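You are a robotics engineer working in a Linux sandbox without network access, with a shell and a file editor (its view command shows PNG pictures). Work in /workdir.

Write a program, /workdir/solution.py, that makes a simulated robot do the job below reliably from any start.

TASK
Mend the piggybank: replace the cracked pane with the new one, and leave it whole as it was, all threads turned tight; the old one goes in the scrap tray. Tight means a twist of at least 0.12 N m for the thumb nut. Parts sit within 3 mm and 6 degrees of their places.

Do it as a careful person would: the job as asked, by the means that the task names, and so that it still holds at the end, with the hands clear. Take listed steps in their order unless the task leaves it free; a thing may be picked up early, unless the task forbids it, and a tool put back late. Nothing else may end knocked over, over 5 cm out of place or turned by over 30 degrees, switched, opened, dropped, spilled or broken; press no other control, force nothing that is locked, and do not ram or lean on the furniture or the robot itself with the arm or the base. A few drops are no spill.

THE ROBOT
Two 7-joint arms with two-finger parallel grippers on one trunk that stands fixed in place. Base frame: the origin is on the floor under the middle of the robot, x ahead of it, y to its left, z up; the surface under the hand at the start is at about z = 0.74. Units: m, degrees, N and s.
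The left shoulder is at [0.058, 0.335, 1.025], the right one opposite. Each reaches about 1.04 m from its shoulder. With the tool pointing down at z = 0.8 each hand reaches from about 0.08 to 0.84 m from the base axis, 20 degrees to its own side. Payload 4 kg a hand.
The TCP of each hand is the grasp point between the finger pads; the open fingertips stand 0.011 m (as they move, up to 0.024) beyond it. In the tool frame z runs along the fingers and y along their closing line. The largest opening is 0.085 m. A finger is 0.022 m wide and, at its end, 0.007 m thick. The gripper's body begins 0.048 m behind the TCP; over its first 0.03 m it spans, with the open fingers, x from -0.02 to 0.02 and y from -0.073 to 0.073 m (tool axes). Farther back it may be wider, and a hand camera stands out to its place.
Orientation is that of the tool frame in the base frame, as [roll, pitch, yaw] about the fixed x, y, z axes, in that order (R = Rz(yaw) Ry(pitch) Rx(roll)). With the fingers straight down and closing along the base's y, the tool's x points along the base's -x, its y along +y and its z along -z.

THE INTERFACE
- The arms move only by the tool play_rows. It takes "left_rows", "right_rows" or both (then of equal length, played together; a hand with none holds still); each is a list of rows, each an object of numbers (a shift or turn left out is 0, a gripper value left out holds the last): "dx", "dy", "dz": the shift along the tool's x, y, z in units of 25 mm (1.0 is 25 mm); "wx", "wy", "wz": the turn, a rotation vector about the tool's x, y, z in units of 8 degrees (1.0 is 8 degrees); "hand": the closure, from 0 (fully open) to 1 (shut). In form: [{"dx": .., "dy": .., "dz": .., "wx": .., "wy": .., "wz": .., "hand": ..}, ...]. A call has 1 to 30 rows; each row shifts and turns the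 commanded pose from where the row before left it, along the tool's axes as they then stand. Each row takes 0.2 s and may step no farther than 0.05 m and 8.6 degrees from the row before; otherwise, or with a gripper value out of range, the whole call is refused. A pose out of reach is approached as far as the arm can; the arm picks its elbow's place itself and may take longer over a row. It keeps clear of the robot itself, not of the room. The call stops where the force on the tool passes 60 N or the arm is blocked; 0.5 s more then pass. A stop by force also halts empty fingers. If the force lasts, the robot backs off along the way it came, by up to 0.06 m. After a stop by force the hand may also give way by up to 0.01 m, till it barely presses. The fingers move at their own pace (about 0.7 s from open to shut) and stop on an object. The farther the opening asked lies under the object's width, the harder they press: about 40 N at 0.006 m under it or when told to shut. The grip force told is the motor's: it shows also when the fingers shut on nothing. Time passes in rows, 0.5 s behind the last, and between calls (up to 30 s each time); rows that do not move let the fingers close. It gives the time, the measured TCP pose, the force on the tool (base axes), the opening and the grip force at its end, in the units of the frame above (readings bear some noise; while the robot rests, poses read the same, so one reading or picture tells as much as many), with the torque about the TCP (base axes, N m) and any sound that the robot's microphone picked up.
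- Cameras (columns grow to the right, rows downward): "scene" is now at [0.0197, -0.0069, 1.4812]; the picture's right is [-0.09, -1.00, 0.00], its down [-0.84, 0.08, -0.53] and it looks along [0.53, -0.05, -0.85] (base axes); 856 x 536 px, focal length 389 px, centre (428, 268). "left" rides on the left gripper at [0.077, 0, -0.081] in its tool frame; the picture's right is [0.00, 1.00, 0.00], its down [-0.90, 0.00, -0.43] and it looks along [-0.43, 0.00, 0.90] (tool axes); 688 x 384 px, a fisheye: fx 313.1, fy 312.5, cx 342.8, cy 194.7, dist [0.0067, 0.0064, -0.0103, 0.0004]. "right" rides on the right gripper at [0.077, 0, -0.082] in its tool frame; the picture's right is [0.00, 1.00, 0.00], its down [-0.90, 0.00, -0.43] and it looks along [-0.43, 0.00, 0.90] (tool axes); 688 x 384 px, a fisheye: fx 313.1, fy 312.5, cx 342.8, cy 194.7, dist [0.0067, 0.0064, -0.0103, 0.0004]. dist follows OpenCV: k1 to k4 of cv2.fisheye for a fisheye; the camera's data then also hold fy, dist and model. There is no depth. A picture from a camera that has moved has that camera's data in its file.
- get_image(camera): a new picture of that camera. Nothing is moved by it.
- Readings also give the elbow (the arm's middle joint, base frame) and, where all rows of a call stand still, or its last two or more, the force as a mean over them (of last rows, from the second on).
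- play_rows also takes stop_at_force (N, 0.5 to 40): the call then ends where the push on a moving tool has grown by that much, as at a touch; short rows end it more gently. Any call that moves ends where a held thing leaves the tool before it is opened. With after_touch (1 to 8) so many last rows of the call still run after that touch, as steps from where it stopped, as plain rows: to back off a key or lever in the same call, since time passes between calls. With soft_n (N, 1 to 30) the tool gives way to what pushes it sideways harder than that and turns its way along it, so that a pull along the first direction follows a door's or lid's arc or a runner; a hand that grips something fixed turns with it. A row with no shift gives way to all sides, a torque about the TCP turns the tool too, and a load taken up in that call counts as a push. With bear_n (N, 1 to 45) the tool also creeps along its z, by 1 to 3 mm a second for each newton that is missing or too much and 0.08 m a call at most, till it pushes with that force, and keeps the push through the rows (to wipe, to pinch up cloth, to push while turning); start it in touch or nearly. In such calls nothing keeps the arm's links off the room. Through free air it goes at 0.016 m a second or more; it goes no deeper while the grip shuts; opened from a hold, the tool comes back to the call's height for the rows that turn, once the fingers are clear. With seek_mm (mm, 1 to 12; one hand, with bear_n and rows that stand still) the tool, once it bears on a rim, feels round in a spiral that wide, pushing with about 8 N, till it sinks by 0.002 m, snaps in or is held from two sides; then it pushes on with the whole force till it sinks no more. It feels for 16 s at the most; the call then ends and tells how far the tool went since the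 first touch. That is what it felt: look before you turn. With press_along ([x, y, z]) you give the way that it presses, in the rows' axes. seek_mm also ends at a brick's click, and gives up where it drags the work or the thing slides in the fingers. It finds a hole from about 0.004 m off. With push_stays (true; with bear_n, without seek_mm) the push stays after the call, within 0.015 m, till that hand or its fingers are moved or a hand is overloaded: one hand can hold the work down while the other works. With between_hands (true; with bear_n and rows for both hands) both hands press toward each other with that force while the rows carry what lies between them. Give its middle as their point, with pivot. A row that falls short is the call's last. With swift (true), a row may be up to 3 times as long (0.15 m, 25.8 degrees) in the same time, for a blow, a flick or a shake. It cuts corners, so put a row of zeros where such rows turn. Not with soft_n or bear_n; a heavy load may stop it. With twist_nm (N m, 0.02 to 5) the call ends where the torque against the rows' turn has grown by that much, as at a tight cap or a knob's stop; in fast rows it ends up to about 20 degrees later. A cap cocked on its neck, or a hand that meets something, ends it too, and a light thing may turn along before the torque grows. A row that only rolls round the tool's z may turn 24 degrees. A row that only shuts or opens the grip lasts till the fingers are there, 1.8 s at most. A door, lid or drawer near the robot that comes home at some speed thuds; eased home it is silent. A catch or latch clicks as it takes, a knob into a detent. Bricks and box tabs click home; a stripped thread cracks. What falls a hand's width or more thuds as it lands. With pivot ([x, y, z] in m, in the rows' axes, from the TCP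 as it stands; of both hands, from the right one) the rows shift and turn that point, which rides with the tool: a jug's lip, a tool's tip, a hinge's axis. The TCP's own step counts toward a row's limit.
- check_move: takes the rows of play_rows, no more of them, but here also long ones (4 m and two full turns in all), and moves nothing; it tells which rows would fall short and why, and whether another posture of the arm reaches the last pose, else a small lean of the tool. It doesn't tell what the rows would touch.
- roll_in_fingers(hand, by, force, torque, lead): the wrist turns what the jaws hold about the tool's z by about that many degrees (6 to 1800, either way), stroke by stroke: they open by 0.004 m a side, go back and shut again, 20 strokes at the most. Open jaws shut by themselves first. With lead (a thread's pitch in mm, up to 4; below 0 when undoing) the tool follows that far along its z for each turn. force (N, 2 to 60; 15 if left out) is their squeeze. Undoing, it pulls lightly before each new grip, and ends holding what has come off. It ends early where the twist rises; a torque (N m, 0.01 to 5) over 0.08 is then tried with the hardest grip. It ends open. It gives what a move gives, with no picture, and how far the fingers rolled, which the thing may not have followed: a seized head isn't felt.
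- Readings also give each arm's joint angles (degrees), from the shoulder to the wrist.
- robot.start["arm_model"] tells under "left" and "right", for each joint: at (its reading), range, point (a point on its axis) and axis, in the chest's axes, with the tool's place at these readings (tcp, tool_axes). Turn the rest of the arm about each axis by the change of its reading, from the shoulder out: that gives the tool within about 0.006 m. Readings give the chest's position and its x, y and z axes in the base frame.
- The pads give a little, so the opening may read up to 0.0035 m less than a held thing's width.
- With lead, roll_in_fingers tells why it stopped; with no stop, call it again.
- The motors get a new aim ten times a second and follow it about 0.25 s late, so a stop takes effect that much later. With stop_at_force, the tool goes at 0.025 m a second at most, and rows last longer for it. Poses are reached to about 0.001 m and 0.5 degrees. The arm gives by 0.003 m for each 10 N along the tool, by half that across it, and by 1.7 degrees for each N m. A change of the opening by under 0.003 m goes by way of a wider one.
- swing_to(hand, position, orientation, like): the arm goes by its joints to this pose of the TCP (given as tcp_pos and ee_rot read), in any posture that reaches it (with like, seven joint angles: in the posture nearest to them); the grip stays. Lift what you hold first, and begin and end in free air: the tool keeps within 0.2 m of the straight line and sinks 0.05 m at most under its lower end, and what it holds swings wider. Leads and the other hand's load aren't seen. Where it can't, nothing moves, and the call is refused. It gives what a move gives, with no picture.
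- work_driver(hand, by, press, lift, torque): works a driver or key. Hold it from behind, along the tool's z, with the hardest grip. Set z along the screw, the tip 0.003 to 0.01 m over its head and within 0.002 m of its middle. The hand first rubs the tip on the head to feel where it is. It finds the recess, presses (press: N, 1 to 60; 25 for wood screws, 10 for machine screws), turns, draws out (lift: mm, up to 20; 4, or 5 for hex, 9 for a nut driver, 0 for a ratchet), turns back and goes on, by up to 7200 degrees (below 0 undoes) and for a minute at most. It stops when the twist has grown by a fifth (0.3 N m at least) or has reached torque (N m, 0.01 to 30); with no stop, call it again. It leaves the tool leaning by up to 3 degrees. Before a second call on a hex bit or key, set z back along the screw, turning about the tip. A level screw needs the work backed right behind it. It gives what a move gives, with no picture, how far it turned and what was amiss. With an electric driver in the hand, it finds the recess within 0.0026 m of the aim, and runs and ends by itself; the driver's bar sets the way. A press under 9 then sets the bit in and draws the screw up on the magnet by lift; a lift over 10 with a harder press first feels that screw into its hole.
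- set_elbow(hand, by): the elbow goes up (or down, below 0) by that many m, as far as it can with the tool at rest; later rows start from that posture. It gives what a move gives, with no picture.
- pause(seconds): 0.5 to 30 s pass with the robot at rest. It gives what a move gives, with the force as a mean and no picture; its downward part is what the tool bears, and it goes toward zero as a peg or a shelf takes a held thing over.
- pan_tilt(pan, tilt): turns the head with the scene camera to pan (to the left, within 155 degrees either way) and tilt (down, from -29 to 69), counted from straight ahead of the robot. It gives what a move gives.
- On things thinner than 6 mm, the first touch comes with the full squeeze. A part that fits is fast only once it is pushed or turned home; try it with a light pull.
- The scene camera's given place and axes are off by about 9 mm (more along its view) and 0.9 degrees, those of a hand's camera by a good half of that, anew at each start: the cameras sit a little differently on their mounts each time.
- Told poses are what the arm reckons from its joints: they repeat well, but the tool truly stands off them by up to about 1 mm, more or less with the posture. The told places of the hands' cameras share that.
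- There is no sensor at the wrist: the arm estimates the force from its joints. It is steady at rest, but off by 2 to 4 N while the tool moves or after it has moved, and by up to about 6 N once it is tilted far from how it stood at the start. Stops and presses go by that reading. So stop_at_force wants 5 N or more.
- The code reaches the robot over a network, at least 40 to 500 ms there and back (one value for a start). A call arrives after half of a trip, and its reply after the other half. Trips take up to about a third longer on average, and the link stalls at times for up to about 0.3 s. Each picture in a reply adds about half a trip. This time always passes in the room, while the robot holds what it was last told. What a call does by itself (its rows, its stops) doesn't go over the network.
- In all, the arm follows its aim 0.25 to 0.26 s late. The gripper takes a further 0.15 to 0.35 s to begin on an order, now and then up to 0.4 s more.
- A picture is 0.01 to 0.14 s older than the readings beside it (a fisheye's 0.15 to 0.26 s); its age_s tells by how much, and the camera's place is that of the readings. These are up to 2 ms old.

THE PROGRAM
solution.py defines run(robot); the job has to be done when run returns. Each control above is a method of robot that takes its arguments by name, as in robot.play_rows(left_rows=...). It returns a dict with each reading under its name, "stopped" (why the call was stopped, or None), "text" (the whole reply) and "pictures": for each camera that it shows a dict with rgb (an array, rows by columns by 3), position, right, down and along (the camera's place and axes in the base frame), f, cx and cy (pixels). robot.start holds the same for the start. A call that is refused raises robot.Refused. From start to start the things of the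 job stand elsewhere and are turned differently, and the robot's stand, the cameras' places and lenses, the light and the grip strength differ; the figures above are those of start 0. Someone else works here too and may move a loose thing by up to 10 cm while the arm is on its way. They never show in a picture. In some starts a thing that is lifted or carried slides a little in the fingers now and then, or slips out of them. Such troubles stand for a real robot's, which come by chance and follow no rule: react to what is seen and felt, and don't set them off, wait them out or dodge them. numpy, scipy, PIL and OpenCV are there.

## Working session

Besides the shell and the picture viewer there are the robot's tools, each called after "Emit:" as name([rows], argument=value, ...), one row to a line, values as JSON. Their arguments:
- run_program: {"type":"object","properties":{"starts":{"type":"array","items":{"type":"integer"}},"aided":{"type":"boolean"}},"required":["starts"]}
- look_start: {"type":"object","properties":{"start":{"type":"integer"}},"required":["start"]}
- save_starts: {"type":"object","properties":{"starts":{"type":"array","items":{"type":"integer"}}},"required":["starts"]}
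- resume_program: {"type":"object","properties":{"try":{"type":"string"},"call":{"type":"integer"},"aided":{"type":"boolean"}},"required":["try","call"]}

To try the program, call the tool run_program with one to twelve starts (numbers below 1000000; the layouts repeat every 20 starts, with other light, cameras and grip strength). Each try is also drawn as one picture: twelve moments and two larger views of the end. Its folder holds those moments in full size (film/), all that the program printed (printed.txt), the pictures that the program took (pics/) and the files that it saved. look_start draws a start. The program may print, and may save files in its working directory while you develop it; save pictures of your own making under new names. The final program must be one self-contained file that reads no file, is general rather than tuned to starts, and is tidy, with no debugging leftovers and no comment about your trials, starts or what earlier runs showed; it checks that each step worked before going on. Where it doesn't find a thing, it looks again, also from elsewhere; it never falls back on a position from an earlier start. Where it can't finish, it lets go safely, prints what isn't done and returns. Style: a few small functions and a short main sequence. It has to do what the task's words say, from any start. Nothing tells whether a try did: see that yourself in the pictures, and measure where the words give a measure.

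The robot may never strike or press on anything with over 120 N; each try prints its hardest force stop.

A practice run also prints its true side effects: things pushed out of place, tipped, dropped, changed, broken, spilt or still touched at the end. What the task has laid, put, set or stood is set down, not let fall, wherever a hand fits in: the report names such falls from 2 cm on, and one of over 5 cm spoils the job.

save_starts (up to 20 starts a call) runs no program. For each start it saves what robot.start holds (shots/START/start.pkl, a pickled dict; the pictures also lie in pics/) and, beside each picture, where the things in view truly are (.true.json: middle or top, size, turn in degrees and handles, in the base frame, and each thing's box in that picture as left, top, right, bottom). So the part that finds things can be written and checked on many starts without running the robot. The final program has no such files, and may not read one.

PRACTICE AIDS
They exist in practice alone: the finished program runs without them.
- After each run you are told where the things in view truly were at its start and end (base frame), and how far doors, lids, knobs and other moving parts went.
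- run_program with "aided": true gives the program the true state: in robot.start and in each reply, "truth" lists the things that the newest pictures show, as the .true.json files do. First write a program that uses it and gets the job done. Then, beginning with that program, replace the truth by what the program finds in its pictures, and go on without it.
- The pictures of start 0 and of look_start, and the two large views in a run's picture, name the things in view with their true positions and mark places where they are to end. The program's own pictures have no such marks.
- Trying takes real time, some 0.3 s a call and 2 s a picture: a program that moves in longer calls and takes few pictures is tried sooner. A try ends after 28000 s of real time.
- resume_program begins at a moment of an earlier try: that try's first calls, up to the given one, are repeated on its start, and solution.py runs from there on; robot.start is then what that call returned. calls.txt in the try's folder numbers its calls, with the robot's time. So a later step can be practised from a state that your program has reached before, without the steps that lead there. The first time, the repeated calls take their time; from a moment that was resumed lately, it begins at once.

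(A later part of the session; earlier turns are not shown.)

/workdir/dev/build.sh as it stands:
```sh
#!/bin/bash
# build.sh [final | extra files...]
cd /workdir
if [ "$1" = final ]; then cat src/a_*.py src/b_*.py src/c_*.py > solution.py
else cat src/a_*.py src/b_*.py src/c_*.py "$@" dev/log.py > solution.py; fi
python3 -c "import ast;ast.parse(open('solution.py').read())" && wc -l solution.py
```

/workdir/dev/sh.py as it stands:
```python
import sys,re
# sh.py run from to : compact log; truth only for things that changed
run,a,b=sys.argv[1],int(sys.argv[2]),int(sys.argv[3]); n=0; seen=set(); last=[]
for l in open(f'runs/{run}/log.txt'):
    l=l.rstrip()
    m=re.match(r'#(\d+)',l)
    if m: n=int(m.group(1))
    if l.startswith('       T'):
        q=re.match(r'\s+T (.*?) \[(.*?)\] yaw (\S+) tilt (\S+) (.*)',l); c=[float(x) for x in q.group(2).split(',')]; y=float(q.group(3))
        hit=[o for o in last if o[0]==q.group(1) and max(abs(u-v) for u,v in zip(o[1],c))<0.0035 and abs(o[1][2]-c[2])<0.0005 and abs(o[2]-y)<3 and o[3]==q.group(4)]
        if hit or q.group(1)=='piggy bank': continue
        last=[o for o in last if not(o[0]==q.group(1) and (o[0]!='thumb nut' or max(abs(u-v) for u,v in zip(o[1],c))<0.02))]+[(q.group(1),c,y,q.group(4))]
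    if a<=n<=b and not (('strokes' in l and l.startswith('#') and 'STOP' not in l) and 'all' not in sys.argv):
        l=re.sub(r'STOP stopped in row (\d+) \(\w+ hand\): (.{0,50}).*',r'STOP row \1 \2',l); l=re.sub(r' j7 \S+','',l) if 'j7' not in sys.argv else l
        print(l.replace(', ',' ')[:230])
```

Emit:
run_program(starts=[2,3,5,9,12,14,15,16], aided=true)

```text
start 2: the program ran to its end; ended at 185 s after 79 calls; force stops 0; side effects: none; picture: runs/013_start2/film.png
truly, at the start (base frame, m): new pane middle [0.524, 0.25, 0.752], turned -42.0 degrees; thumb nut middle [0.588, -0.038, 0.796], turned -90.0 degrees; thumb nut middle [0.588, 0.038, 0.796], turned -90.0 degrees; thumb nut middle [0.512, 0.038, 0.796], turned -90.0 degrees; thumb nut middle [0.512, -0.038, 0.796], turned -90.0 degrees; cracked pane middle [0.55, 0.0, 0.797], turned -90.0 degrees; pig scrap top [0.448, -0.291, 0.744], turned -104.0 degrees; scrap tray middle [0.448, -0.291, 0.754], turned -104.0 degrees; piggy bank middle [0.552, 0.015, 0.773], turned -90.0 degrees; leaflet middle [0.794, 0.047, 0.873], turned -78.0 degrees
truly, at the end (base frame, m): new pane middle [0.524, 0.25, 0.752], turned -42.0 degrees; thumb nut middle [0.587, -0.039, 0.796], turned -90.0 degrees; thumb nut middle [0.587, 0.037, 0.796], turned -90.0 degrees; thumb nut middle [0.511, 0.038, 0.796], turned -90.0 degrees; thumb nut middle [0.479, -0.039, 0.794], turned -63.0 degrees; cracked pane middle [0.549, -0.001, 0.797], turned -90.0 degrees; pig scrap top [0.448, -0.291, 0.744], turned -104.0 degrees; scrap tray middle [0.448, -0.291, 0.754], turned -104.0 degrees
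take_off_nut: a part has slipped out of the right hand
take_off_nut: neither the nut nor its stud is seen
take_off_nut: neither the nut nor its stud is seen
take_off_nut: neither the nut nor its stud is seen
take_off_nut: neither the nut nor its stud is seen
take_off_nut: neither the nut nor its stud is seen
take_off_nut: neither the nut nor its stud is seen
take_off_nut: neither the nut nor its stud is seen
Not done: undoing nut 3, undoing nut 4, undoing nut 1, undoing nut 2, scrapping the cracked pane, fitting the new pane, tightening nut 1, tightening nut 3, tightening nut 4, tightening nut 2

start 3: the program ran to its end; ended at 190 s after 79 calls; force stops 0; side effects: none; picture: runs/013_start3/film.png
truly, at the start (base frame, m): new pane middle [0.577, 0.275, 0.752], turned -85.0 degrees; thumb nut middle [0.638, -0.038, 0.796], turned -90.0 degrees; thumb nut middle [0.638, 0.038, 0.796], turned -90.0 degrees; thumb nut middle [0.562, 0.038, 0.796], turned -90.0 degrees; thumb nut middle [0.562, -0.038, 0.796], turned -90.0 degrees; cracked pane middle [0.6, 0.0, 0.797], turned -90.0 degrees; pig scrap top [0.604, -0.195, 0.744], turned -89.0 degrees; scrap tray middle [0.604, -0.195, 0.754], turned -89.0 degrees; piggy bank middle [0.602, 0.015, 0.773], turned -90.0 degrees; leaflet middle [0.854, 0.111, 0.873], turned -90.0 degrees
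truly, at the end (base frame, m): new pane middle [0.577, 0.275, 0.752], turned -85.0 degrees; thumb nut middle [0.639, -0.038, 0.796], turned -89.0 degrees; thumb nut middle [0.639, 0.039, 0.796], turned -89.0 degrees; thumb nut middle [0.562, 0.038, 0.796], turned -89.0 degrees; thumb nut middle [0.51, -0.016, 0.756], turned -93.0 degrees; cracked pane middle [0.601, 0.0, 0.797], turned -89.0 degrees; pig scrap top [0.604, -0.195, 0.744], turned -89.0 degrees; scrap tray middle [0.604, -0.195, 0.754], turned -89.0 degrees
take_off_nut: a part has slipped out of the right hand
take_off_nut: neither the nut nor its stud is seen
take_off_nut: neither the nut nor its stud is seen
take_off_nut: neither the nut nor its stud is seen
take_off_nut: neither the nut nor its stud is seen
take_off_nut: neither the nut nor its stud is seen
take_off_nut: neither the nut nor its stud is seen
take_off_nut: neither the nut nor its stud is seen
Not done: undoing nut 3, undoing nut 4, undoing nut 1, undoing nut 2, scrapping the cracked pane, fitting the new pane, tightening nut 1, tightening nut 3, tightening nut 4, tightening nut 2

start 5: the program ran to its end; ended at 194 s after 79 calls; force stops 0; side effects: none; picture: runs/013_start5/film.png
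truly, at the start (base frame, m): new pane middle [0.516, 0.111, 0.752], turned -105.0 degrees; thumb nut middle [0.638, -0.138, 0.796], turned -90.0 degrees; thumb nut middle [0.638, -0.062, 0.796], turned -90.0 degrees; thumb nut middle [0.562, -0.062, 0.796], turned -90.0 degrees; thumb nut middle [0.562, -0.138, 0.796], turned -90.0 degrees; cracked pane middle [0.6, -0.1, 0.797], turned -90.0 degrees; pig scrap top [0.58, -0.449, 0.744], turned -86.0 degrees; piggy bank middle [0.602, -0.085, 0.773], turned -90.0 degrees; scrap tray middle [0.58, -0.449, 0.754], turned -86.0 degrees
truly, at the end (base frame, m): new pane middle [0.516, 0.111, 0.752], turned -105.0 degrees; thumb nut middle [0.637, -0.139, 0.796], turned -90.0 degrees; thumb nut middle [0.637, -0.063, 0.796], turned -90.0 degrees; thumb nut middle [0.561, -0.063, 0.796], turned -90.0 degrees; thumb nut middle [0.506, -0.119, 0.758], turned -144.0 degrees; cracked pane middle [0.599, -0.101, 0.797], turned -90.0 degrees; pig scrap top [0.58, -0.449, 0.744], turned -86.0 degrees; scrap tray middle [0.58, -0.449, 0.754], turned -86.0 degrees; half moon block middle [0.675, 0.64, 0.769], turned -81.0 degrees
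take_off_nut: a part has slipped out of the right hand
take_off_nut: neither the nut nor its stud is seen
take_off_nut: neither the nut nor its stud is seen
take_off_nut: neither the nut nor its stud is seen
take_off_nut: neither the nut nor its stud is seen
take_off_nut: neither the nut nor its stud is seen
take_off_nut: neither the nut nor its stud is seen
take_off_nut: neither the nut nor its stud is seen
Not done: undoing nut 3, undoing nut 4, undoing nut 1, undoing nut 2, scrapping the cracked pane, fitting the new pane, tightening nut 1, tightening nut 3, tightening nut 4, tightening nut 2

start 9: the program ran to its end; ended at 906 s after 375 calls; force stops 0; side effects: none; picture: runs/013_start9/film.png
truly, at the start (base frame, m): new pane middle [0.471, 0.284, 0.752], turned 83.0 degrees; thumb nut middle [0.638, 0.012, 0.796], turned -90.0 degrees; thumb nut middle [0.638, 0.088, 0.796], turned -90.0 degrees; thumb nut middle [0.562, 0.088, 0.796], turned -90.0 degrees; thumb nut middle [0.562, 0.012, 0.796], turned -90.0 degrees; cracked pane middle [0.6, 0.05, 0.797], turned -90.0 degrees; pig scrap top [0.537, -0.24, 0.744], turned -55.0 degrees; piggy bank middle [0.602, 0.065, 0.773], turned -90.0 degrees; scrap tray middle [0.537, -0.24, 0.754], turned -55.0 degrees
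truly, at the end (base frame, m): new pane middle [0.471, 0.284, 0.752], turned 83.0 degrees; thumb nut middle [0.366, -0.015, 0.747], turned -158.0 degrees; thumb nut middle [0.44, 0.05, 0.747], turned 113.0 degrees; thumb nut middle [0.426, 0.002, 0.747], turned 112.0 degrees; thumb nut middle [0.38, 0.052, 0.747], turned 24.0 degrees; cracked pane middle [0.588, -0.001, 0.806], turned -89.0 degrees; pig scrap top [0.537, -0.24, 0.744], turned -55.0 degrees; scrap tray middle [0.537, -0.24, 0.754], turned -55.0 degrees
take_off_nut: a part has slipped out of the left hand
take_off_nut: a part has slipped out of the left hand
scrap_pane: a part has slipped out of the right hand
scrap_pane: the cracked pane is not found
scrap_pane: the cracked pane is not found
scrap_pane: the cracked pane is not found
scrap_pane: the cracked pane is not found
scrap_pane: the cracked pane is not found
scrap_pane: the cracked pane is not found
scrap_pane: the cracked pane is not found
Not done: scrapping the cracked pane, fitting the new pane, tightening nut 1, tightening nut 3, tightening nut 4, tightening nut 2

start 12: the program ran to its end; ended at 1318 s after 520 calls; force stops 0; side effects: pig nut is still touched; picture: runs/013_start12/film.png
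truly, at the start (base frame, m): new pane middle [0.561, 0.278, 0.752], turned -39.0 degrees; thumb nut middle [0.638, 0.012, 0.796], turned -90.0 degrees; thumb nut middle [0.638, 0.088, 0.796], turned -90.0 degrees; thumb nut middle [0.562, 0.088, 0.796], turned -90.0 degrees; thumb nut middle [0.562, 0.012, 0.796], turned -90.0 degrees; cracked pane middle [0.6, 0.05, 0.797], turned -90.0 degrees; pig scrap top [0.62, -0.255, 0.744], turned -100.0 degrees; scrap tray middle [0.62, -0.255, 0.754], turned -100.0 degrees; piggy bank middle [0.602, 0.065, 0.773], turned -90.0 degrees
truly, at the end (base frame, m): new pane middle [0.602, 0.048, 0.797], turned -90.0 degrees; thumb nut middle [0.366, 0.12, 0.747], turned -54.0 degrees; thumb nut middle [0.44, 0.049, 0.747], turned 111.0 degrees; thumb nut middle [0.639, 0.087, 0.801], turned -147.0 degrees; thumb nut middle [0.38, 0.05, 0.747], turned -90.0 degrees; cracked pane middle [0.623, -0.254, 0.756], turned -97.0 degrees; pig scrap top [0.62, -0.255, 0.744], turned -100.0 degrees; piggy bank middle [0.603, 0.064, 0.773], turned -90.0 degrees; leaflet middle [0.855, 0.103, 0.873], turned -106.0 degrees; scrap tray middle [0.62, -0.255, 0.754], turned -100.0 degrees
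take_off_nut: a part has slipped out of the left hand
take_off_nut: a part has slipped out of the left hand
scrap_pane: a part has slipped out of the right hand
scrap_pane: a part has slipped out of the right hand
fit_pane: a part has slipped out of the left hand
fit_pane: a part has slipped out of the left hand
fit_pane: a part has slipped out of the left hand
fit_nut: a part has slipped out of the left hand
fit_nut: a part has slipped out of the left hand
fit_nut: a part has slipped out of the left hand
EXC RuntimeError('end of experiment')

start 14: the program ran to its end; ended at 195 s after 79 calls; force stops 0; side effects: none; picture: runs/013_start14/film.png
truly, at the start (base frame, m): new pane middle [0.525, 0.276, 0.752], turned -2.0 degrees; thumb nut middle [0.638, -0.088, 0.796], turned -90.0 degrees; thumb nut middle [0.638, -0.012, 0.796], turned -90.0 degrees; thumb nut middle [0.562, -0.012, 0.796], turned -90.0 degrees; thumb nut middle [0.562, -0.088, 0.796], turned -90.0 degrees; cracked pane middle [0.6, -0.05, 0.797], turned -90.0 degrees; pig scrap top [0.481, -0.262, 0.744], turned -112.0 degrees; scrap tray middle [0.481, -0.262, 0.754], turned -112.0 degrees; piggy bank middle [0.602, -0.035, 0.773], turned -90.0 degrees; leaflet middle [0.872, -0.146, 0.873], turned -110.0 degrees
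truly, at the end (base frame, m): new pane middle [0.525, 0.276, 0.752], turned -2.0 degrees; thumb nut middle [0.638, -0.088, 0.796], turned -90.0 degrees; thumb nut middle [0.637, -0.012, 0.796], turned -90.0 degrees; thumb nut middle [0.561, -0.012, 0.796], turned -90.0 degrees; thumb nut middle [0.5, -0.03, 0.758], turned -87.0 degrees; cracked pane middle [0.599, -0.05, 0.797], turned -90.0 degrees; pig scrap top [0.481, -0.262, 0.744], turned -112.0 degrees; scrap tray middle [0.481, -0.262, 0.754], turned -112.0 degrees
take_off_nut: a part has slipped out of the right hand
take_off_nut: neither the nut nor its stud is seen
take_off_nut: neither the nut nor its stud is seen
take_off_nut: neither the nut nor its stud is seen
take_off_nut: neither the nut nor its stud is seen
take_off_nut: neither the nut nor its stud is seen
take_off_nut: neither the nut nor its stud is seen
take_off_nut: neither the nut nor its stud is seen
Not done: undoing nut 3, undoing nut 4, undoing nut 1, undoing nut 2, scrapping the cracked pane, fitting the new pane, tightening nut 1, tightening nut 3, tightening nut 4, tightening nut 2

start 15: the program ran to its end; ended at 1302 s after 488 calls; force stops 0; side effects: none; picture: runs/013_start15/film.png
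truly, at the start (base frame, m): new pane middle [0.616, 0.31, 0.752], turned 50.0 degrees; thumb nut middle [0.638, 0.012, 0.796], turned -90.0 degrees; thumb nut middle [0.638, 0.088, 0.796], turned -90.0 degrees; thumb nut middle [0.562, 0.088, 0.796], turned -90.0 degrees; thumb nut middle [0.562, 0.012, 0.796], turned -90.0 degrees; cracked pane middle [0.6, 0.05, 0.797], turned -90.0 degrees; pig scrap top [0.547, -0.274, 0.744], turned -70.0 degrees; scrap tray middle [0.547, -0.274, 0.754], turned -70.0 degrees; piggy bank middle [0.602, 0.065, 0.773], turned -90.0 degrees
truly, at the end (base frame, m): new pane middle [0.616, 0.31, 0.752], turned 50.0 degrees; thumb nut middle [0.395, -0.013, 0.747], turned -97.0 degrees; thumb nut middle [0.438, 0.048, 0.747], turned 112.0 degrees; thumb nut middle [0.427, 0.096, 0.747], turned 113.0 degrees; thumb nut middle [0.375, 0.055, 0.747], turned 159.0 degrees; cracked pane middle [0.55, -0.152, 0.771], turned -93.0 degrees; pig scrap top [0.547, -0.274, 0.744], turned -70.0 degrees; scrap tray middle [0.547, -0.274, 0.754], turned -70.0 degrees
take_off_nut: a part has slipped out of the left hand
take_off_nut: a part has slipped out of the left hand
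take_off_nut: the fingers have not got hold of the part
scrap_pane: a part has slipped out of the right hand
scrap_pane: a part has slipped out of the right hand
scrap_pane: the cracked pane is not found
scrap_pane: the cracked pane is not found
scrap_pane: the cracked pane is not found
scrap_pane: the cracked pane is not found
scrap_pane: the cracked pane is not found
scrap_pane: the cracked pane is not found
Not done: scrapping the cracked pane, fitting the new pane, tightening nut 1, tightening nut 3, tightening nut 4, tightening nut 2

start 16: the program ran to its end; ended at 211 s after 82 calls; force stops 0; side effects: none; picture: runs/013_start16/film.png
truly, at the start (base frame, m): new pane middle [0.476, 0.319, 0.752], turned -16.0 degrees; thumb nut middle [0.638, 0.012, 0.796], turned -90.0 degrees; thumb nut middle [0.638, 0.088, 0.796], turned -90.0 degrees; thumb nut middle [0.562, 0.088, 0.796], turned -90.0 degrees; thumb nut middle [0.562, 0.012, 0.796], turned -90.0 degrees; cracked pane middle [0.6, 0.05, 0.797], turned -90.0 degrees; pig scrap top [0.639, -0.285, 0.744], turned -121.0 degrees; scrap tray middle [0.639, -0.285, 0.754], turned -121.0 degrees; piggy bank middle [0.602, 0.065, 0.773], turned -90.0 degrees
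truly, at the end (base frame, m): new pane middle [0.476, 0.319, 0.752], turned -16.0 degrees; thumb nut middle [0.637, 0.012, 0.796], turned -90.0 degrees; thumb nut middle [0.638, 0.088, 0.796], turned -90.0 degrees; thumb nut middle [0.561, 0.089, 0.796], turned -90.0 degrees; thumb nut middle [0.547, 0.018, 0.796], turned 1.0 degrees; cracked pane middle [0.599, 0.05, 0.797], turned -90.0 degrees; pig scrap top [0.639, -0.285, 0.744], turned -121.0 degrees; scrap tray middle [0.639, -0.285, 0.754], turned -121.0 degrees
take_off_nut: a part has slipped out of the left hand
take_off_nut: neither the nut nor its stud is seen
take_off_nut: neither the nut nor its stud is seen
take_off_nut: neither the nut nor its stud is seen
take_off_nut: neither the nut nor its stud is seen
take_off_nut: neither the nut nor its stud is seen
take_off_nut: neither the nut nor its stud is seen
take_off_nut: neither the nut nor its stud is seen
Not done: undoing nut 3, undoing nut 4, undoing nut 1, undoing nut 2, scrapping the cracked pane, fitting the new pane, tightening nut 1, tightening nut 3, tightening nut 4, tightening nut 2
```

```bash
cd /workdir; dev/build.sh final; for r in 2 3 5 14 16; do echo == $r; python3 dev/sh.py 013_start$r 46 58 | grep -v "pause" | cut -c1-170 | tail -12; done; python3 dev/pics.py 2 1.0 013_start2:13 013_start3:13 013_start5:13 013_start14:13 013_start16:13 013_start9:13
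```

```text
805 solution.py
== 2
#50 attempt.take_off_nut.hover.move   t=155.7 r [0.5112 -0.0396 0.8497] [-179.7 0.1 15.0] F [-0.9 -1.0 -0.2] Tz -0.04 gap 0.036 0.0
#51 attempt.take_off_nut.look PIC 013 right
       T thumb nut [0.479 -0.039 0.794] yaw -63.0 tilt 90 [0.781 0.807]
    > find [0.5111 -0.0389 0.7890] NUT 0.0080 => None score 0.21
    > find [0.5111 -0.0389 0.7850] STUD 0.0080 => None score 0.44
!! FAILED attempt.take_off_nut.require neither the nut nor its stud is seen
#54 attempt.take_off_nut.hover.move   t=159.2 r [0.511 -0.0383 0.8499] [179.8 0.3 15.1] F [-0.9 -0.2 1.6] Tz 0.04 gap 0.036 0.1
#55 attempt.take_off_nut.look PIC 014 right
    > find [0.5111 -0.0389 0.7890] NUT 0.0080 => None score 0.23
    > find [0.5111 -0.0389 0.7850] STUD 0.0080 => None score 0.43
!! FAILED attempt.take_off_nut.require neither the nut nor its stud is seen
#58 attempt.take_off_nut.hover.move   t=162.6 r [0.5113 -0.0387 0.8505] [179.7 -0.2 14.6] F [-0.4 -0.1 -0.5] Tz 0.06 gap 0.036 0.1
== 3
#50 attempt.take_off_nut.hover.move   t=159.6 r [0.5628 -0.0376 0.8501] [-179.5 0.1 15.1] F [-0.3 0.0 1.0] Tz 0.02 gap 0.0359 0.1
#51 attempt.take_off_nut.look PIC 013 right
       T thumb nut [0.51 -0.016 0.756] yaw -93.0 tilt 0 [0.749 0.764]
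    > find [0.5626 -0.0377 0.7890] NUT 0.0080 => None score 0.26
    > find [0.5626 -0.0377 0.7850] STUD 0.0080 => None score 0.51
!! FAILED attempt.take_off_nut.require neither the nut nor its stud is seen
#54 attempt.take_off_nut.hover.move   t=163.1 r [0.5628 -0.0376 0.8501] [-180.0 0.3 15.1] F [-0.4 -0.3 2.5] Tz -0.04 gap 0.0359 0.1
#55 attempt.take_off_nut.look PIC 014 right
    > find [0.5626 -0.0377 0.7890] NUT 0.0080 => None score 0.25
    > find [0.5626 -0.0377 0.7850] STUD 0.0080 => None score 0.51
!! FAILED attempt.take_off_nut.require neither the nut nor its stud is seen
#58 attempt.take_off_nut.hover.move   t=166.7 r [0.5624 -0.0377 0.85] [179.9 -0.3 15.1] F [0.2 -0.9 2.4] Tz 0.13 gap 0.0359 0.1
== 5
#50 attempt.take_off_nut.hover.move   t=163.9 r [0.562 -0.1394 0.8503] [-179.7 -0.2 15.1] F [0.5 0.5 1.3] Tz 0.02 gap 0.036 0.0
#51 attempt.take_off_nut.look PIC 013 right
       T thumb nut [0.506 -0.119 0.758] yaw -144.0 tilt 90 [0.745 0.771]
    > find [0.5619 -0.1391 0.7890] NUT 0.0080 => None score 0.21
    > find [0.5619 -0.1391 0.7850] STUD 0.0080 => None score 0.49
!! FAILED attempt.take_off_nut.require neither the nut nor its stud is seen
#54 attempt.take_off_nut.hover.move   t=167.5 r [0.5621 -0.139 0.8503] [179.8 -0.1 14.7] F [0.0 0.7 1.4] Tz -0.1 gap 0.036 0.1
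#55 attempt.take_off_nut.look PIC 014 right
    > find [0.5619 -0.1391 0.7890] NUT 0.0080 => None score 0.20
    > find [0.5619 -0.1391 0.7850] STUD 0.0080 => None score 0.46
!! FAILED attempt.take_off_nut.require neither the nut nor its stud is seen
#58 attempt.take_off_nut.hover.move   t=171.1 r [0.5622 -0.1389 0.8492] [179.8 -0.1 15.2] F [0.4 0.7 1.9] Tz 0.0 gap 0.036 0.1
== 14
#50 attempt.take_off_nut.hover.move   t=161.9 r [0.5608 -0.0871 0.8508] [-179.6 0.3 15.1] F [-0.9 1.3 0.0] Tz -0.07 gap 0.036 0.0
#51 attempt.take_off_nut.look PIC 013 right
       T thumb nut [0.5 -0.03 0.758] yaw -87.0 tilt 90 [0.745 0.771]
    > find [0.5607 -0.0880 0.7890] NUT 0.0080 => None score 0.21
    > find [0.5607 -0.0880 0.7850] STUD 0.0080 => None score 0.47
!! FAILED attempt.take_off_nut.require neither the nut nor its stud is seen
#54 attempt.take_off_nut.hover.move   t=165.8 r [0.5607 -0.0885 0.8496] [179.8 -0.1 14.7] F [-0.6 1.1 1.1] Tz -0.11 gap 0.036 0.1
#55 attempt.take_off_nut.look PIC 014 right
    > find [0.5607 -0.0880 0.7890] NUT 0.0080 => None score 0.16
    > find [0.5607 -0.0880 0.7850] STUD 0.0080 => None score 0.50
!! FAILED attempt.take_off_nut.require neither the nut nor its stud is seen
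#58 attempt.take_off_nut.hover.move   t=169.7 r [0.5606 -0.0874 0.8497] [179.8 -0.1 15.2] F [-0.6 0.3 1.1] Tz -0.07 gap 0.036 0.1
== 16
#52 attempt.take_off_nut.hover.move   t=176.3 l [0.5582 0.0132 0.8499] [-179.8 0.1 -165.5] F [0.4 -0.6 0.5] Tz -0.15 gap 0.0359 0.1
#53 attempt.take_off_nut.hover.move   t=178.1 l [0.5608 0.0127 0.8498] [179.9 0.0 164.9] F [0.7 -1.1 -0.9] Tz 0.12 gap 0.0359 0.0
#54 attempt.take_off_nut.look PIC 013 left
       T thumb nut [0.547 0.018 0.796] yaw 1.0 tilt 0 [0.789 0.804]
    > find [0.5609 0.0124 0.7890] NUT 0.0080 => None score 0.26
    > find [0.5609 0.0124 0.7850] STUD 0.0080 => None score 0.28
!! FAILED attempt.take_off_nut.require neither the nut nor its stud is seen
#57 attempt.take_off_nut.hover.move   t=182.3 l [0.561 0.0117 0.8497] [179.9 0.0 164.9] F [0.8 0.0 -0.4] Tz -0.06 gap 0.0359 0.1
#58 attempt.take_off_nut.look PIC 014 left
    > find [0.5609 0.0124 0.7890] NUT 0.0080 => None score 0.25
    > find [0.5609 0.0124 0.7850] STUD 0.0080 => None score 0.28
!! FAILED attempt.take_off_nut.require neither the nut nor its stud is seen
```

View /workdir/view/m.png

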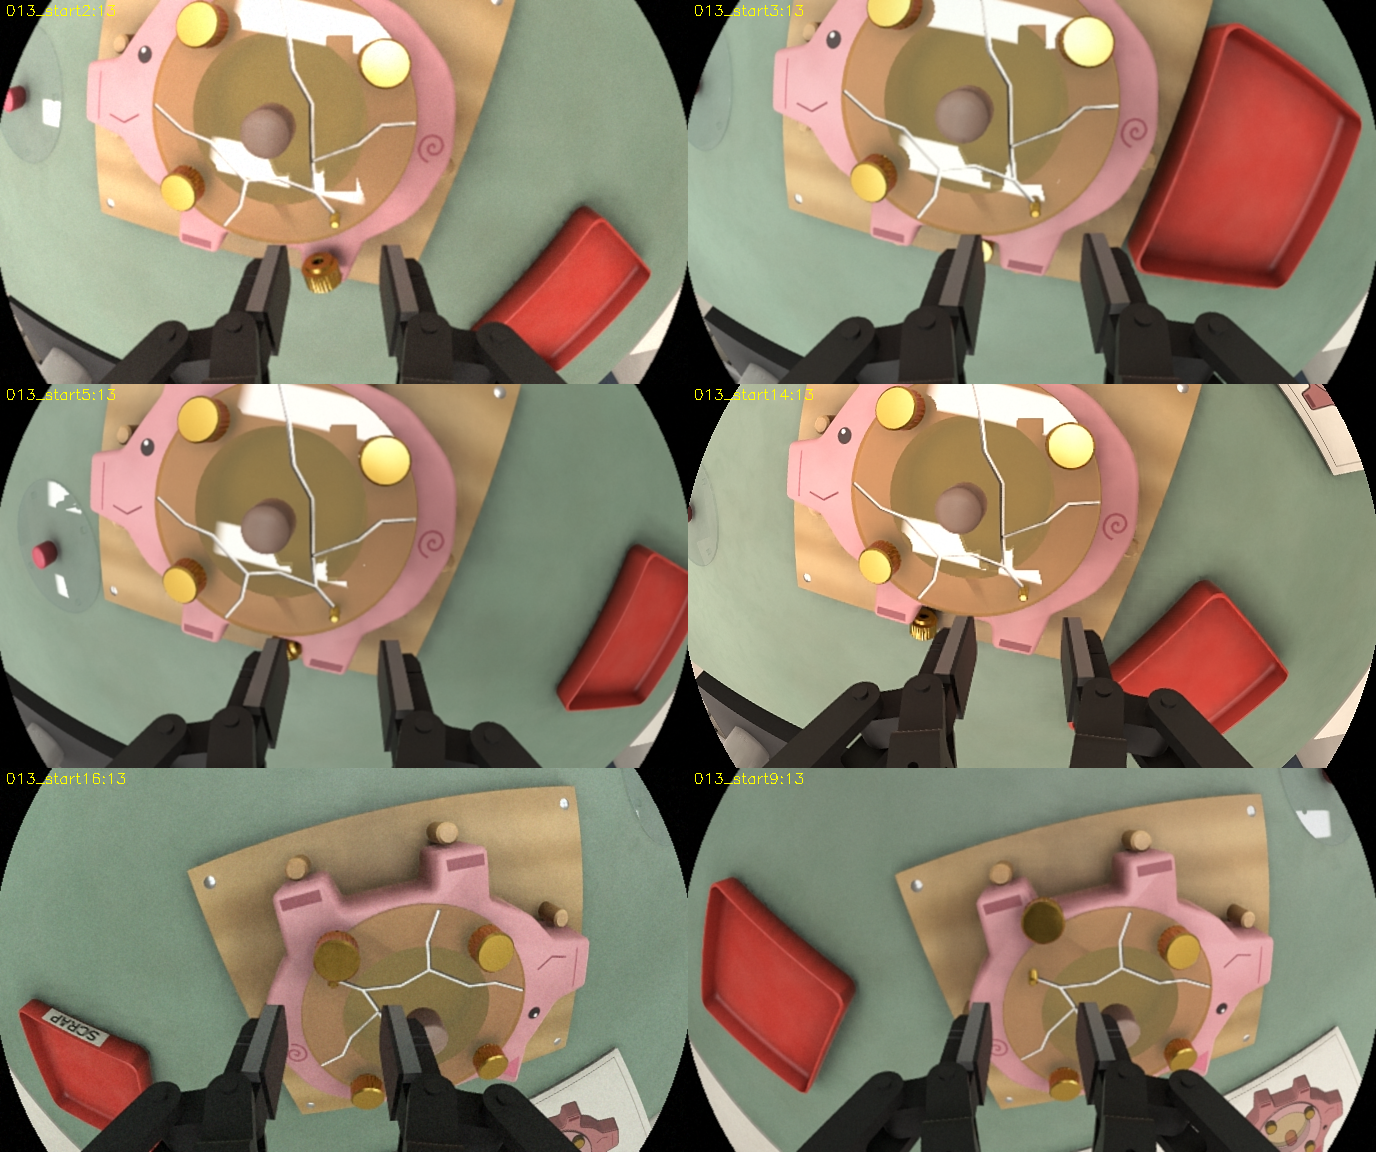

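```bash
cd /workdir; cat > dev/drops.py <<'EOF'
import sys,re
# after each DROP: first changed truth, and the failures and find_anyhow results
for run in sys.argv[1:]:
    print('==',run); n=0; last=[]; pic=None
    for l in open(f'runs/{run}/log.txt'):
        l=l.rstrip(); m=re.match(r'#(\d+)',l)
        if m: n=int(m.group(1))
        m=re.match(r'#\d+ \S* PIC (\d+)',l)
        if m: pic=int(m.group(1))
        if l.startswith('**') or l.startswith('!!'): print(f'#{n}',re.sub(r'attempt\S*','',l)[:120])
        elif 'find_anyhow' in l: print(f'   #{n} pic{pic} anyhow',re.search(r'\[[^\]]*\]',l).group(0),l.split('=>')[-1])
        elif l.startswith('       T'):
            q=re.match(r'\s+T (.*?) \[(.*?)\] yaw (\S+) tilt (\S+) (.*)',l); c=[float(x) for x in q.group(2).split(',')]
            if q.group(1)=='piggy bank': continue
            if any(o[0]==q.group(1) and max(abs(u-v) for u,v in zip(o[1],c))<0.004 and o[2]==q.group(4) for o in last): continue
            last.append((q.group(1),c,q.group(4)))
            if n>12: print(f'      #{n} pic{pic}',l.strip())
EOF
python3 dev/drops.py 013_start12 013_start15 | cut -c1-150; python3 dev/drops.py 013_start9 | head -60 | cut -c1-150
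```

```text
== 013_start12
#48 ** DROP take_off_nut at 0.076 of 0.100
#50 !! FAILED  a part has slipped out of the left hand
      #55 pic13 T thumb nut [0.492, 0.042, 0.756] yaw -175.0 tilt 0 [0.749, 0.764]
   #61 pic16 anyhow [0.4921 0.0411]  ([0.4921 0.0411 0.7500], NUT)
      #74 pic18 T thumb nut [0.38, 0.05, 0.747] yaw -90.0 tilt 0 [0.74, 0.755]
   #76 pic19 anyhow [0.3800 0.0500]  ([0.3806 0.0500 0.7400], NUT)
#95 ** DROP take_off_nut at 0.088 of 0.174
#96 !! FAILED  a part has slipped out of the left hand
      #101 pic22 T thumb nut [0.545, 0.031, 0.796] yaw -114.0 tilt 0 [0.789, 0.804]
   #107 pic25 anyhow [0.5803 0.0293]  ([0.5431 0.0299 0.7900], part210)
      #120 pic27 T thumb nut [0.366, 0.12, 0.747] yaw -54.0 tilt 0 [0.74, 0.755]
   #122 pic28 anyhow [0.3660 0.1180]  ([0.3666 0.1192 0.7400], NUT)
      #144 pic31 T thumb nut [0.471, 0.049, 0.83] yaw 113.0 tilt 0 [0.822, 0.838]
      #150 pic32 T thumb nut [0.44, 0.049, 0.747] yaw 113.0 tilt 0 [0.74, 0.755]
      #176 pic35 T thumb nut [0.415, 0.092, 0.747] yaw 113.0 tilt 0 [0.74, 0.755]
#189 ** DROP scrap_pane at 0.113 of 0.305
#190 !! FAILED  a part has slipped out of the right hand
      #197 pic39 T cracked pane [0.612, -0.107, 0.766] yaw -89.0 tilt 13 [0.738, 0.795]
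   #205 pic43 anyhow [0.5988 0.0517]  None
   #209 pic45 anyhow [0.6059 -0.0502]  None
   #213 pic47 anyhow [0.6129 -0.1521]  ([0.6105 -0.1047 0.7550], KNOB)
#218 ** DROP scrap_pane at 0.006 of 0.150
#219 !! FAILED  a part has slipped out of the right hand
      #226 pic48 T cracked pane [0.628, -0.196, 0.774] yaw -94.0 tilt 17 [0.742, 0.806]
   #234 pic52 anyhow [0.5988 0.0517]  None
   #238 pic54 anyhow [0.6059 -0.0502]  None
   #242 pic56 anyhow [0.6129 -0.1521]  None
   #246 pic58 anyhow [0.6200 -0.2540]  ([0.6254 -0.1946 0.7650], KNOB)
      #257 pic59 T cracked pane [0.623, -0.254, 0.756] yaw -97.0 tilt 0 [0.744, 0.768]
#270 ** DROP fit_pane at 0.173 of 0.231
#271 !! FAILED  a part has slipped out of the left hand
      #278 pic64 T new pane [0.593, 0.103, 0.807] yaw -79.0 tilt 9 [0.783, 0.83]
   #289 pic69 anyhow [0.6199 0.1066]  ([0.5911 0.1030 0.7950], KNOB)
      #302 pic71 T new pane [0.522, 0.31, 0.752] yaw -79.0 tilt 0 [0.74, 0.764]
#310 ** DROP fit_pane at 0.161 of 0.271
#311 !! FAILED  a part has slipped out of the left hand
      #318 pic74 T new pane [0.548, 0.163, 0.786] yaw -82.0 tilt 24 [0.738, 0.833]
   #329 pic79 anyhow [0.5644 0.1659]  ([0.5434 0.1635 0.7750], KNOB)
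#350 ** DROP fit_pane at 0.248 of 0.272
#351 !! FAILED  a part has slipped out of the left hand
      #358 pic84 T new pane [0.602, 0.048, 0.797] yaw -90.0 tilt 0 [0.785, 0.809]
   #369 pic89 anyhow [0.6249 0.0503]  ([0.6015 0.0467 0.7850], KNOB)
      #392 pic94 T new pane [0.599, 0.05, 0.829] yaw -90.0 tilt 0 [0.817, 0.842]
#403 ** DROP fit_nut at 0.120 of 0.223
#404 !! FAILED  a part has slipped out of the left hand
      #409 pic97 T thumb nut [0.539, 0.091, 0.792] yaw -153.0 tilt 0 [0.785, 0.8]
   #413 pic99 anyhow [0.5672 0.0991]  ([0.5408 0.0901 0.7800], NUT)
      #426 pic101 T thumb nut [0.368, -0.019, 0.747] yaw 157.0 tilt 0 [0.74, 0.755]
   #428 pic102 anyhow [0.3680 -0.0200]  ([0.3686 -0.0194 0.7400], NUT)
#436 ** DROP fit_nut at 0.166 of 0.290
#437 !! FAILED  a part has slipped out of the left hand
      #442 pic105 T thumb nut [0.471, 0.056, 0.747] yaw 144.0 tilt 0 [0.74, 0.755]
   #446 pic107 anyhow [0.4671 0.0555]  ([0.4713 0.0555 0.7400], NUT)
   #461 pic110 anyhow [0.3680 -0.0200]  ([0.3692 -0.0218 0.7400], NUT)
#469 ** DROP fit_nut at 0.259 of 0.291
#470 !! FAILED  a part has slipped out of the left hand
      #475 pic113 T thumb nut [0.621, 0.08, 0.796] yaw 9.0 tilt 0 [0.789, 0.804]
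   #479 pic115 anyhow [0.6676 0.0871]  None
   #485 pic117 anyhow [0.6863 -0.0293]  None
   #493 pic120 anyhow [0.6381 0.0865]  ([0.6207 0.0793 0.7900], NUT)
   #508 pic123 anyhow [0.3700 -0.0200]  ([0.3706 -0.0200 0.7400], NUT)
      #518 pic126 T thumb nut [0.639, 0.088, 0.83] yaw -147.0 tilt 0 [0.823, 0.838]
== 013_start15
#47 ** DROP take_off_nut at 0.075 of 0.099
#49 !! FAILED  a part has slipped out of the left hand
      #54 pic13 T thumb nut [0.422, -0.004, 0.749] yaw 125.0 tilt 90 [0.736, 0.762]
   #61 pic16 anyhow [0.4183 -0.0046]  ([0.4213 -0.0040 0.7400], part210)
      #74 pic18 T thumb nut [0.378, 0.049, 0.749] yaw -179.0 tilt 90 [0.736, 0.762]
   #76 pic19 anyhow [0.3780 0.0480]  ([0.3780 0.0486 0.7400], part270)
      #88 pic20 T thumb nut [0.377, 0.049, 0.747] yaw -158.0 tilt 180 [0.74, 0.755]
   #90 pic21 anyhow [0.3780 0.0480]  ([0.3762 0.0498 0.7400], NUT)
   #106 pic24 anyhow [0.3780 0.0480]  ([0.3756 0.0546 0.7400], part90)
      #118 pic25 T thumb nut [0.375, 0.055, 0.747] yaw 159.0 tilt 0 [0.74, 0.755]
   #120 pic26 anyhow [0.3780 0.0480]  ([0.3744 0.0558 0.7400], NUT)
#141 ** DROP take_off_nut at 0.038 of 0.171
#142 !! FAILED  a part has slipped out of the left hand
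      #148 pic29 T thumb nut [0.597, 0.02, 0.796] yaw -22.0 tilt 0 [0.789, 0.804]
   #154 pic32 anyhow [0.6127 0.0438]  ([0.5983 0.0174 0.7850], NUT)
#171 !! FAILED  the fingers have not got hold of the part
      #177 pic34 T thumb nut [0.622, 0.044, 0.796] yaw -22.0 tilt 0 [0.789, 0.804]
   #181 pic36 anyhow [0.6120 0.0610]  None
   #187 pic38 anyhow [0.6090 -0.0520]  None
   #193 pic40 anyhow [0.6744 0.0396]  None
   #199 pic42 anyhow [0.6825 -0.0345]  None
   #207 pic45 anyhow [0.5687 0.0413]  None
   #211 pic47 anyhow [0.5786 0.0849]  None
   #215 pic49 anyhow [0.5911 0.0483]  ([0.6211 0.0417 0.7900], NUT)
      #228 pic51 T thumb nut [0.395, -0.013, 0.747] yaw -97.0 tilt 0 [0.74, 0.755]
   #230 pic52 anyhow [0.3940 -0.0140]  ([0.3940 -0.0146 0.7400], NUT)
      #252 pic55 T thumb nut [0.468, 0.048, 0.83] yaw 112.0 tilt 0 [0.822, 0.837]
      #258 pic56 T thumb nut [0.438, 0.048, 0.747] yaw 112.0 tilt 0 [0.74, 0.755]
      #284 pic59 T thumb nut [0.427, 0.096, 0.747] yaw 113.0 tilt 0 [0.74, 0.755]
#297 ** DROP scrap_pane at 0.127 of 0.328
#298 !! FAILED  a part has slipped out of the right hand
      #305 pic63 T cracked pane [0.567, -0.112, 0.757] yaw -87.0 tilt 4 [0.74, 0.774]
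   #313 pic67 anyhow [0.5997 0.0511]  None
   #317 pic69 anyhow [0.5825 -0.0573]  None
   #321 pic71 anyhow [0.5652 -0.1656]  ([0.5640 -0.1122 0.7500], KNOB)
#326 ** DROP scrap_pane at 0.060 of 0.163
#327 !! FAILED  a part has slipped out of the right hand
      #334 pic72 T cracked pane [0.55, -0.152, 0.771] yaw -93.0 tilt 18 [0.734, 0.808]
   #342 pic76 anyhow [0.5997 0.0511]  None
   #346 pic78 anyhow [0.5825 -0.0573]  None
   #350 pic80 anyhow [0.5652 -0.1656]  None
   #354 pic82 anyhow [0.5480 -0.2740]  None
#354 !! FAILED  the cracked pane is not found
   #368 pic87 anyhow [0.5997 0.0511]  None
   #372 pic89 anyhow [0.5821 -0.0573]  None
   #376 pic91 anyhow [0.5646 -0.1656]  None
   #380 pic93 anyhow [0.5470 -0.2740]  None
#380 !! FAILED  the cracked pane is not found
   #394 pic98 anyhow [0.5997 0.0511]  None
   #398 pic100 anyhow [0.5825 -0.0573]  None
   #402 pic102 anyhow [0.5652 -0.1656]  None
   #406 pic104 anyhow [0.5480 -0.2740]  None
#406 !! FAILED  the cracked pane is not found
   #420 pic109 anyhow [0.5997 0.0511]  None
   #424 pic111 anyhow [0.5825 -0.0573]  None
   #428 pic113 anyhow [0.5652 -0.1656]  None
   #432 pic115 anyhow [0.5480 -0.2740]  None
#432 !! FAILED  the cracked pane is not found
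   #446 pic120 anyhow [0.5997 0.0511]  None
   #450 pic122 anyhow [0.5825 -0.0573]  None
   #454 pic124 anyhow [0.5652 -0.1656]  None
   #458 pic126 anyhow [0.5480 -0.2740]  None
#458 !! FAILED  the cracked pane is not found
   #472 pic131 anyhow [0.5997 0.0511]  None
   #476 pic133 anyhow [0.5825 -0.0573]  None
   #480 pic135 anyhow [0.5652 -0.1656]  None
   #484 pic137 anyhow [0.5480 -0.2740]  None
#484 !! FAILED  the cracked pane is not found
== 013_start9
#47 ** DROP take_off_nut at 0.031 of 0.099
#48 !! FAILED  a part has slipped out of the left hand
      #53 pic13 T thumb nut [0.531, 0.024, 0.793] yaw -48.0 tilt 4 [0.785, 0.801]
   #59 pic16 anyhow [0.5595 0.0187]  ([0.5301 0.0223 0.7850], part210)
      #72 pic18 T thumb nut [0.38, 0.052, 0.747] yaw 24.0 tilt 0 [0.74, 0.755]
   #74 pic19 anyhow [0.3800 0.0500]  ([0.3800 0.0506 0.7400], NUT)
#93 ** DROP take_off_nut at 0.073 of 0.171
#94 !! FAILED  a part has slipped out of the left hand
      #99 pic22 T thumb nut [0.562, 0.029, 0.796] yaw -83.0 tilt 0 [0.789, 0.804]
   #105 pic25 anyhow [0.6003 0.0245]  ([0.5631 0.0275 0.7850], part330)
      #118 pic27 T thumb nut [0.366, -0.015, 0.747] yaw -158.0 tilt 0 [0.74, 0.755]
   #120 pic28 anyhow [0.3660 -0.0180]  ([0.3660 -0.0162 0.7400], NUT)
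      #142 pic31 T thumb nut [0.471, 0.049, 0.83] yaw 113.0 tilt 0 [0.822, 0.837]
      #148 pic32 T thumb nut [0.44, 0.05, 0.747] yaw 113.0 tilt 0 [0.74, 0.755]
      #174 pic35 T thumb nut [0.426, 0.002, 0.747] yaw 112.0 tilt 0 [0.74, 0.755]
#187 ** DROP scrap_pane at 0.004 of 0.297
#188 !! FAILED  a part has slipped out of the right hand
      #195 pic39 T cracked pane [0.588, -0.001, 0.806] yaw -89.0 tilt 14 [0.779, 0.834]
   #203 pic43 anyhow [0.5996 0.0515]  None
   #207 pic45 anyhow [0.5791 -0.0453]  None
   #211 pic47 anyhow [0.5585 -0.1422]  None
   #215 pic49 anyhow [0.5380 -0.2390]  None
#215 !! FAILED  the cracked pane is not found
   #229 pic54 anyhow [0.5996 0.0515]  None
   #233 pic56 anyhow [0.5791 -0.0450]  None
   #237 pic58 anyhow [0.5585 -0.1415]  None
   #241 pic60 anyhow [0.5380 -0.2380]  None
#241 !! FAILED  the cracked pane is not found
   #255 pic65 anyhow [0.5996 0.0515]  None
   #259 pic67 anyhow [0.5791 -0.0453]  None
   #263 pic69 anyhow [0.5585 -0.1422]  None
   #267 pic71 anyhow [0.5380 -0.2390]  None
#267 !! FAILED  the cracked pane is not found
   #281 pic76 anyhow [0.5996 0.0515]  None
   #285 pic78 anyhow [0.5791 -0.0453]  None
   #289 pic80 anyhow [0.5585 -0.1422]  None
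   #293 pic82 anyhow [0.5380 -0.2390]  None
#293 !! FAILED  the cracked pane is not found
   #307 pic87 anyhow [0.5996 0.0515]  None
   #311 pic89 anyhow [0.5791 -0.0453]  None
   #315 pic91 anyhow [0.5585 -0.1422]  None
   #319 pic93 anyhow [0.5380 -0.2390]  None
#319 !! FAILED  the cracked pane is not found
   #333 pic98 anyhow [0.5996 0.0515]  None
   #337 pic100 anyhow [0.5791 -0.0453]  None
   #341 pic102 anyhow [0.5585 -0.1422]  None
   #345 pic104 anyhow [0.5380 -0.2390]  None
#345 !! FAILED  the cracked pane is not found
   #359 pic109 anyhow [0.5996 0.0515]  None
   #363 pic111 anyhow [0.5791 -0.0450]  None
   #367 pic113 anyhow [0.5585 -0.1415]  None
   #371 pic115 anyhow [0.5380 -0.2380]  None
#371 !! FAILED  the cracked pane is not found
```

```bash
cd /workdir; python3 dev/pics.py 2 1.0 013_start9:42,43,44,45 013_start15:79,80
```

```text
(no output)
```

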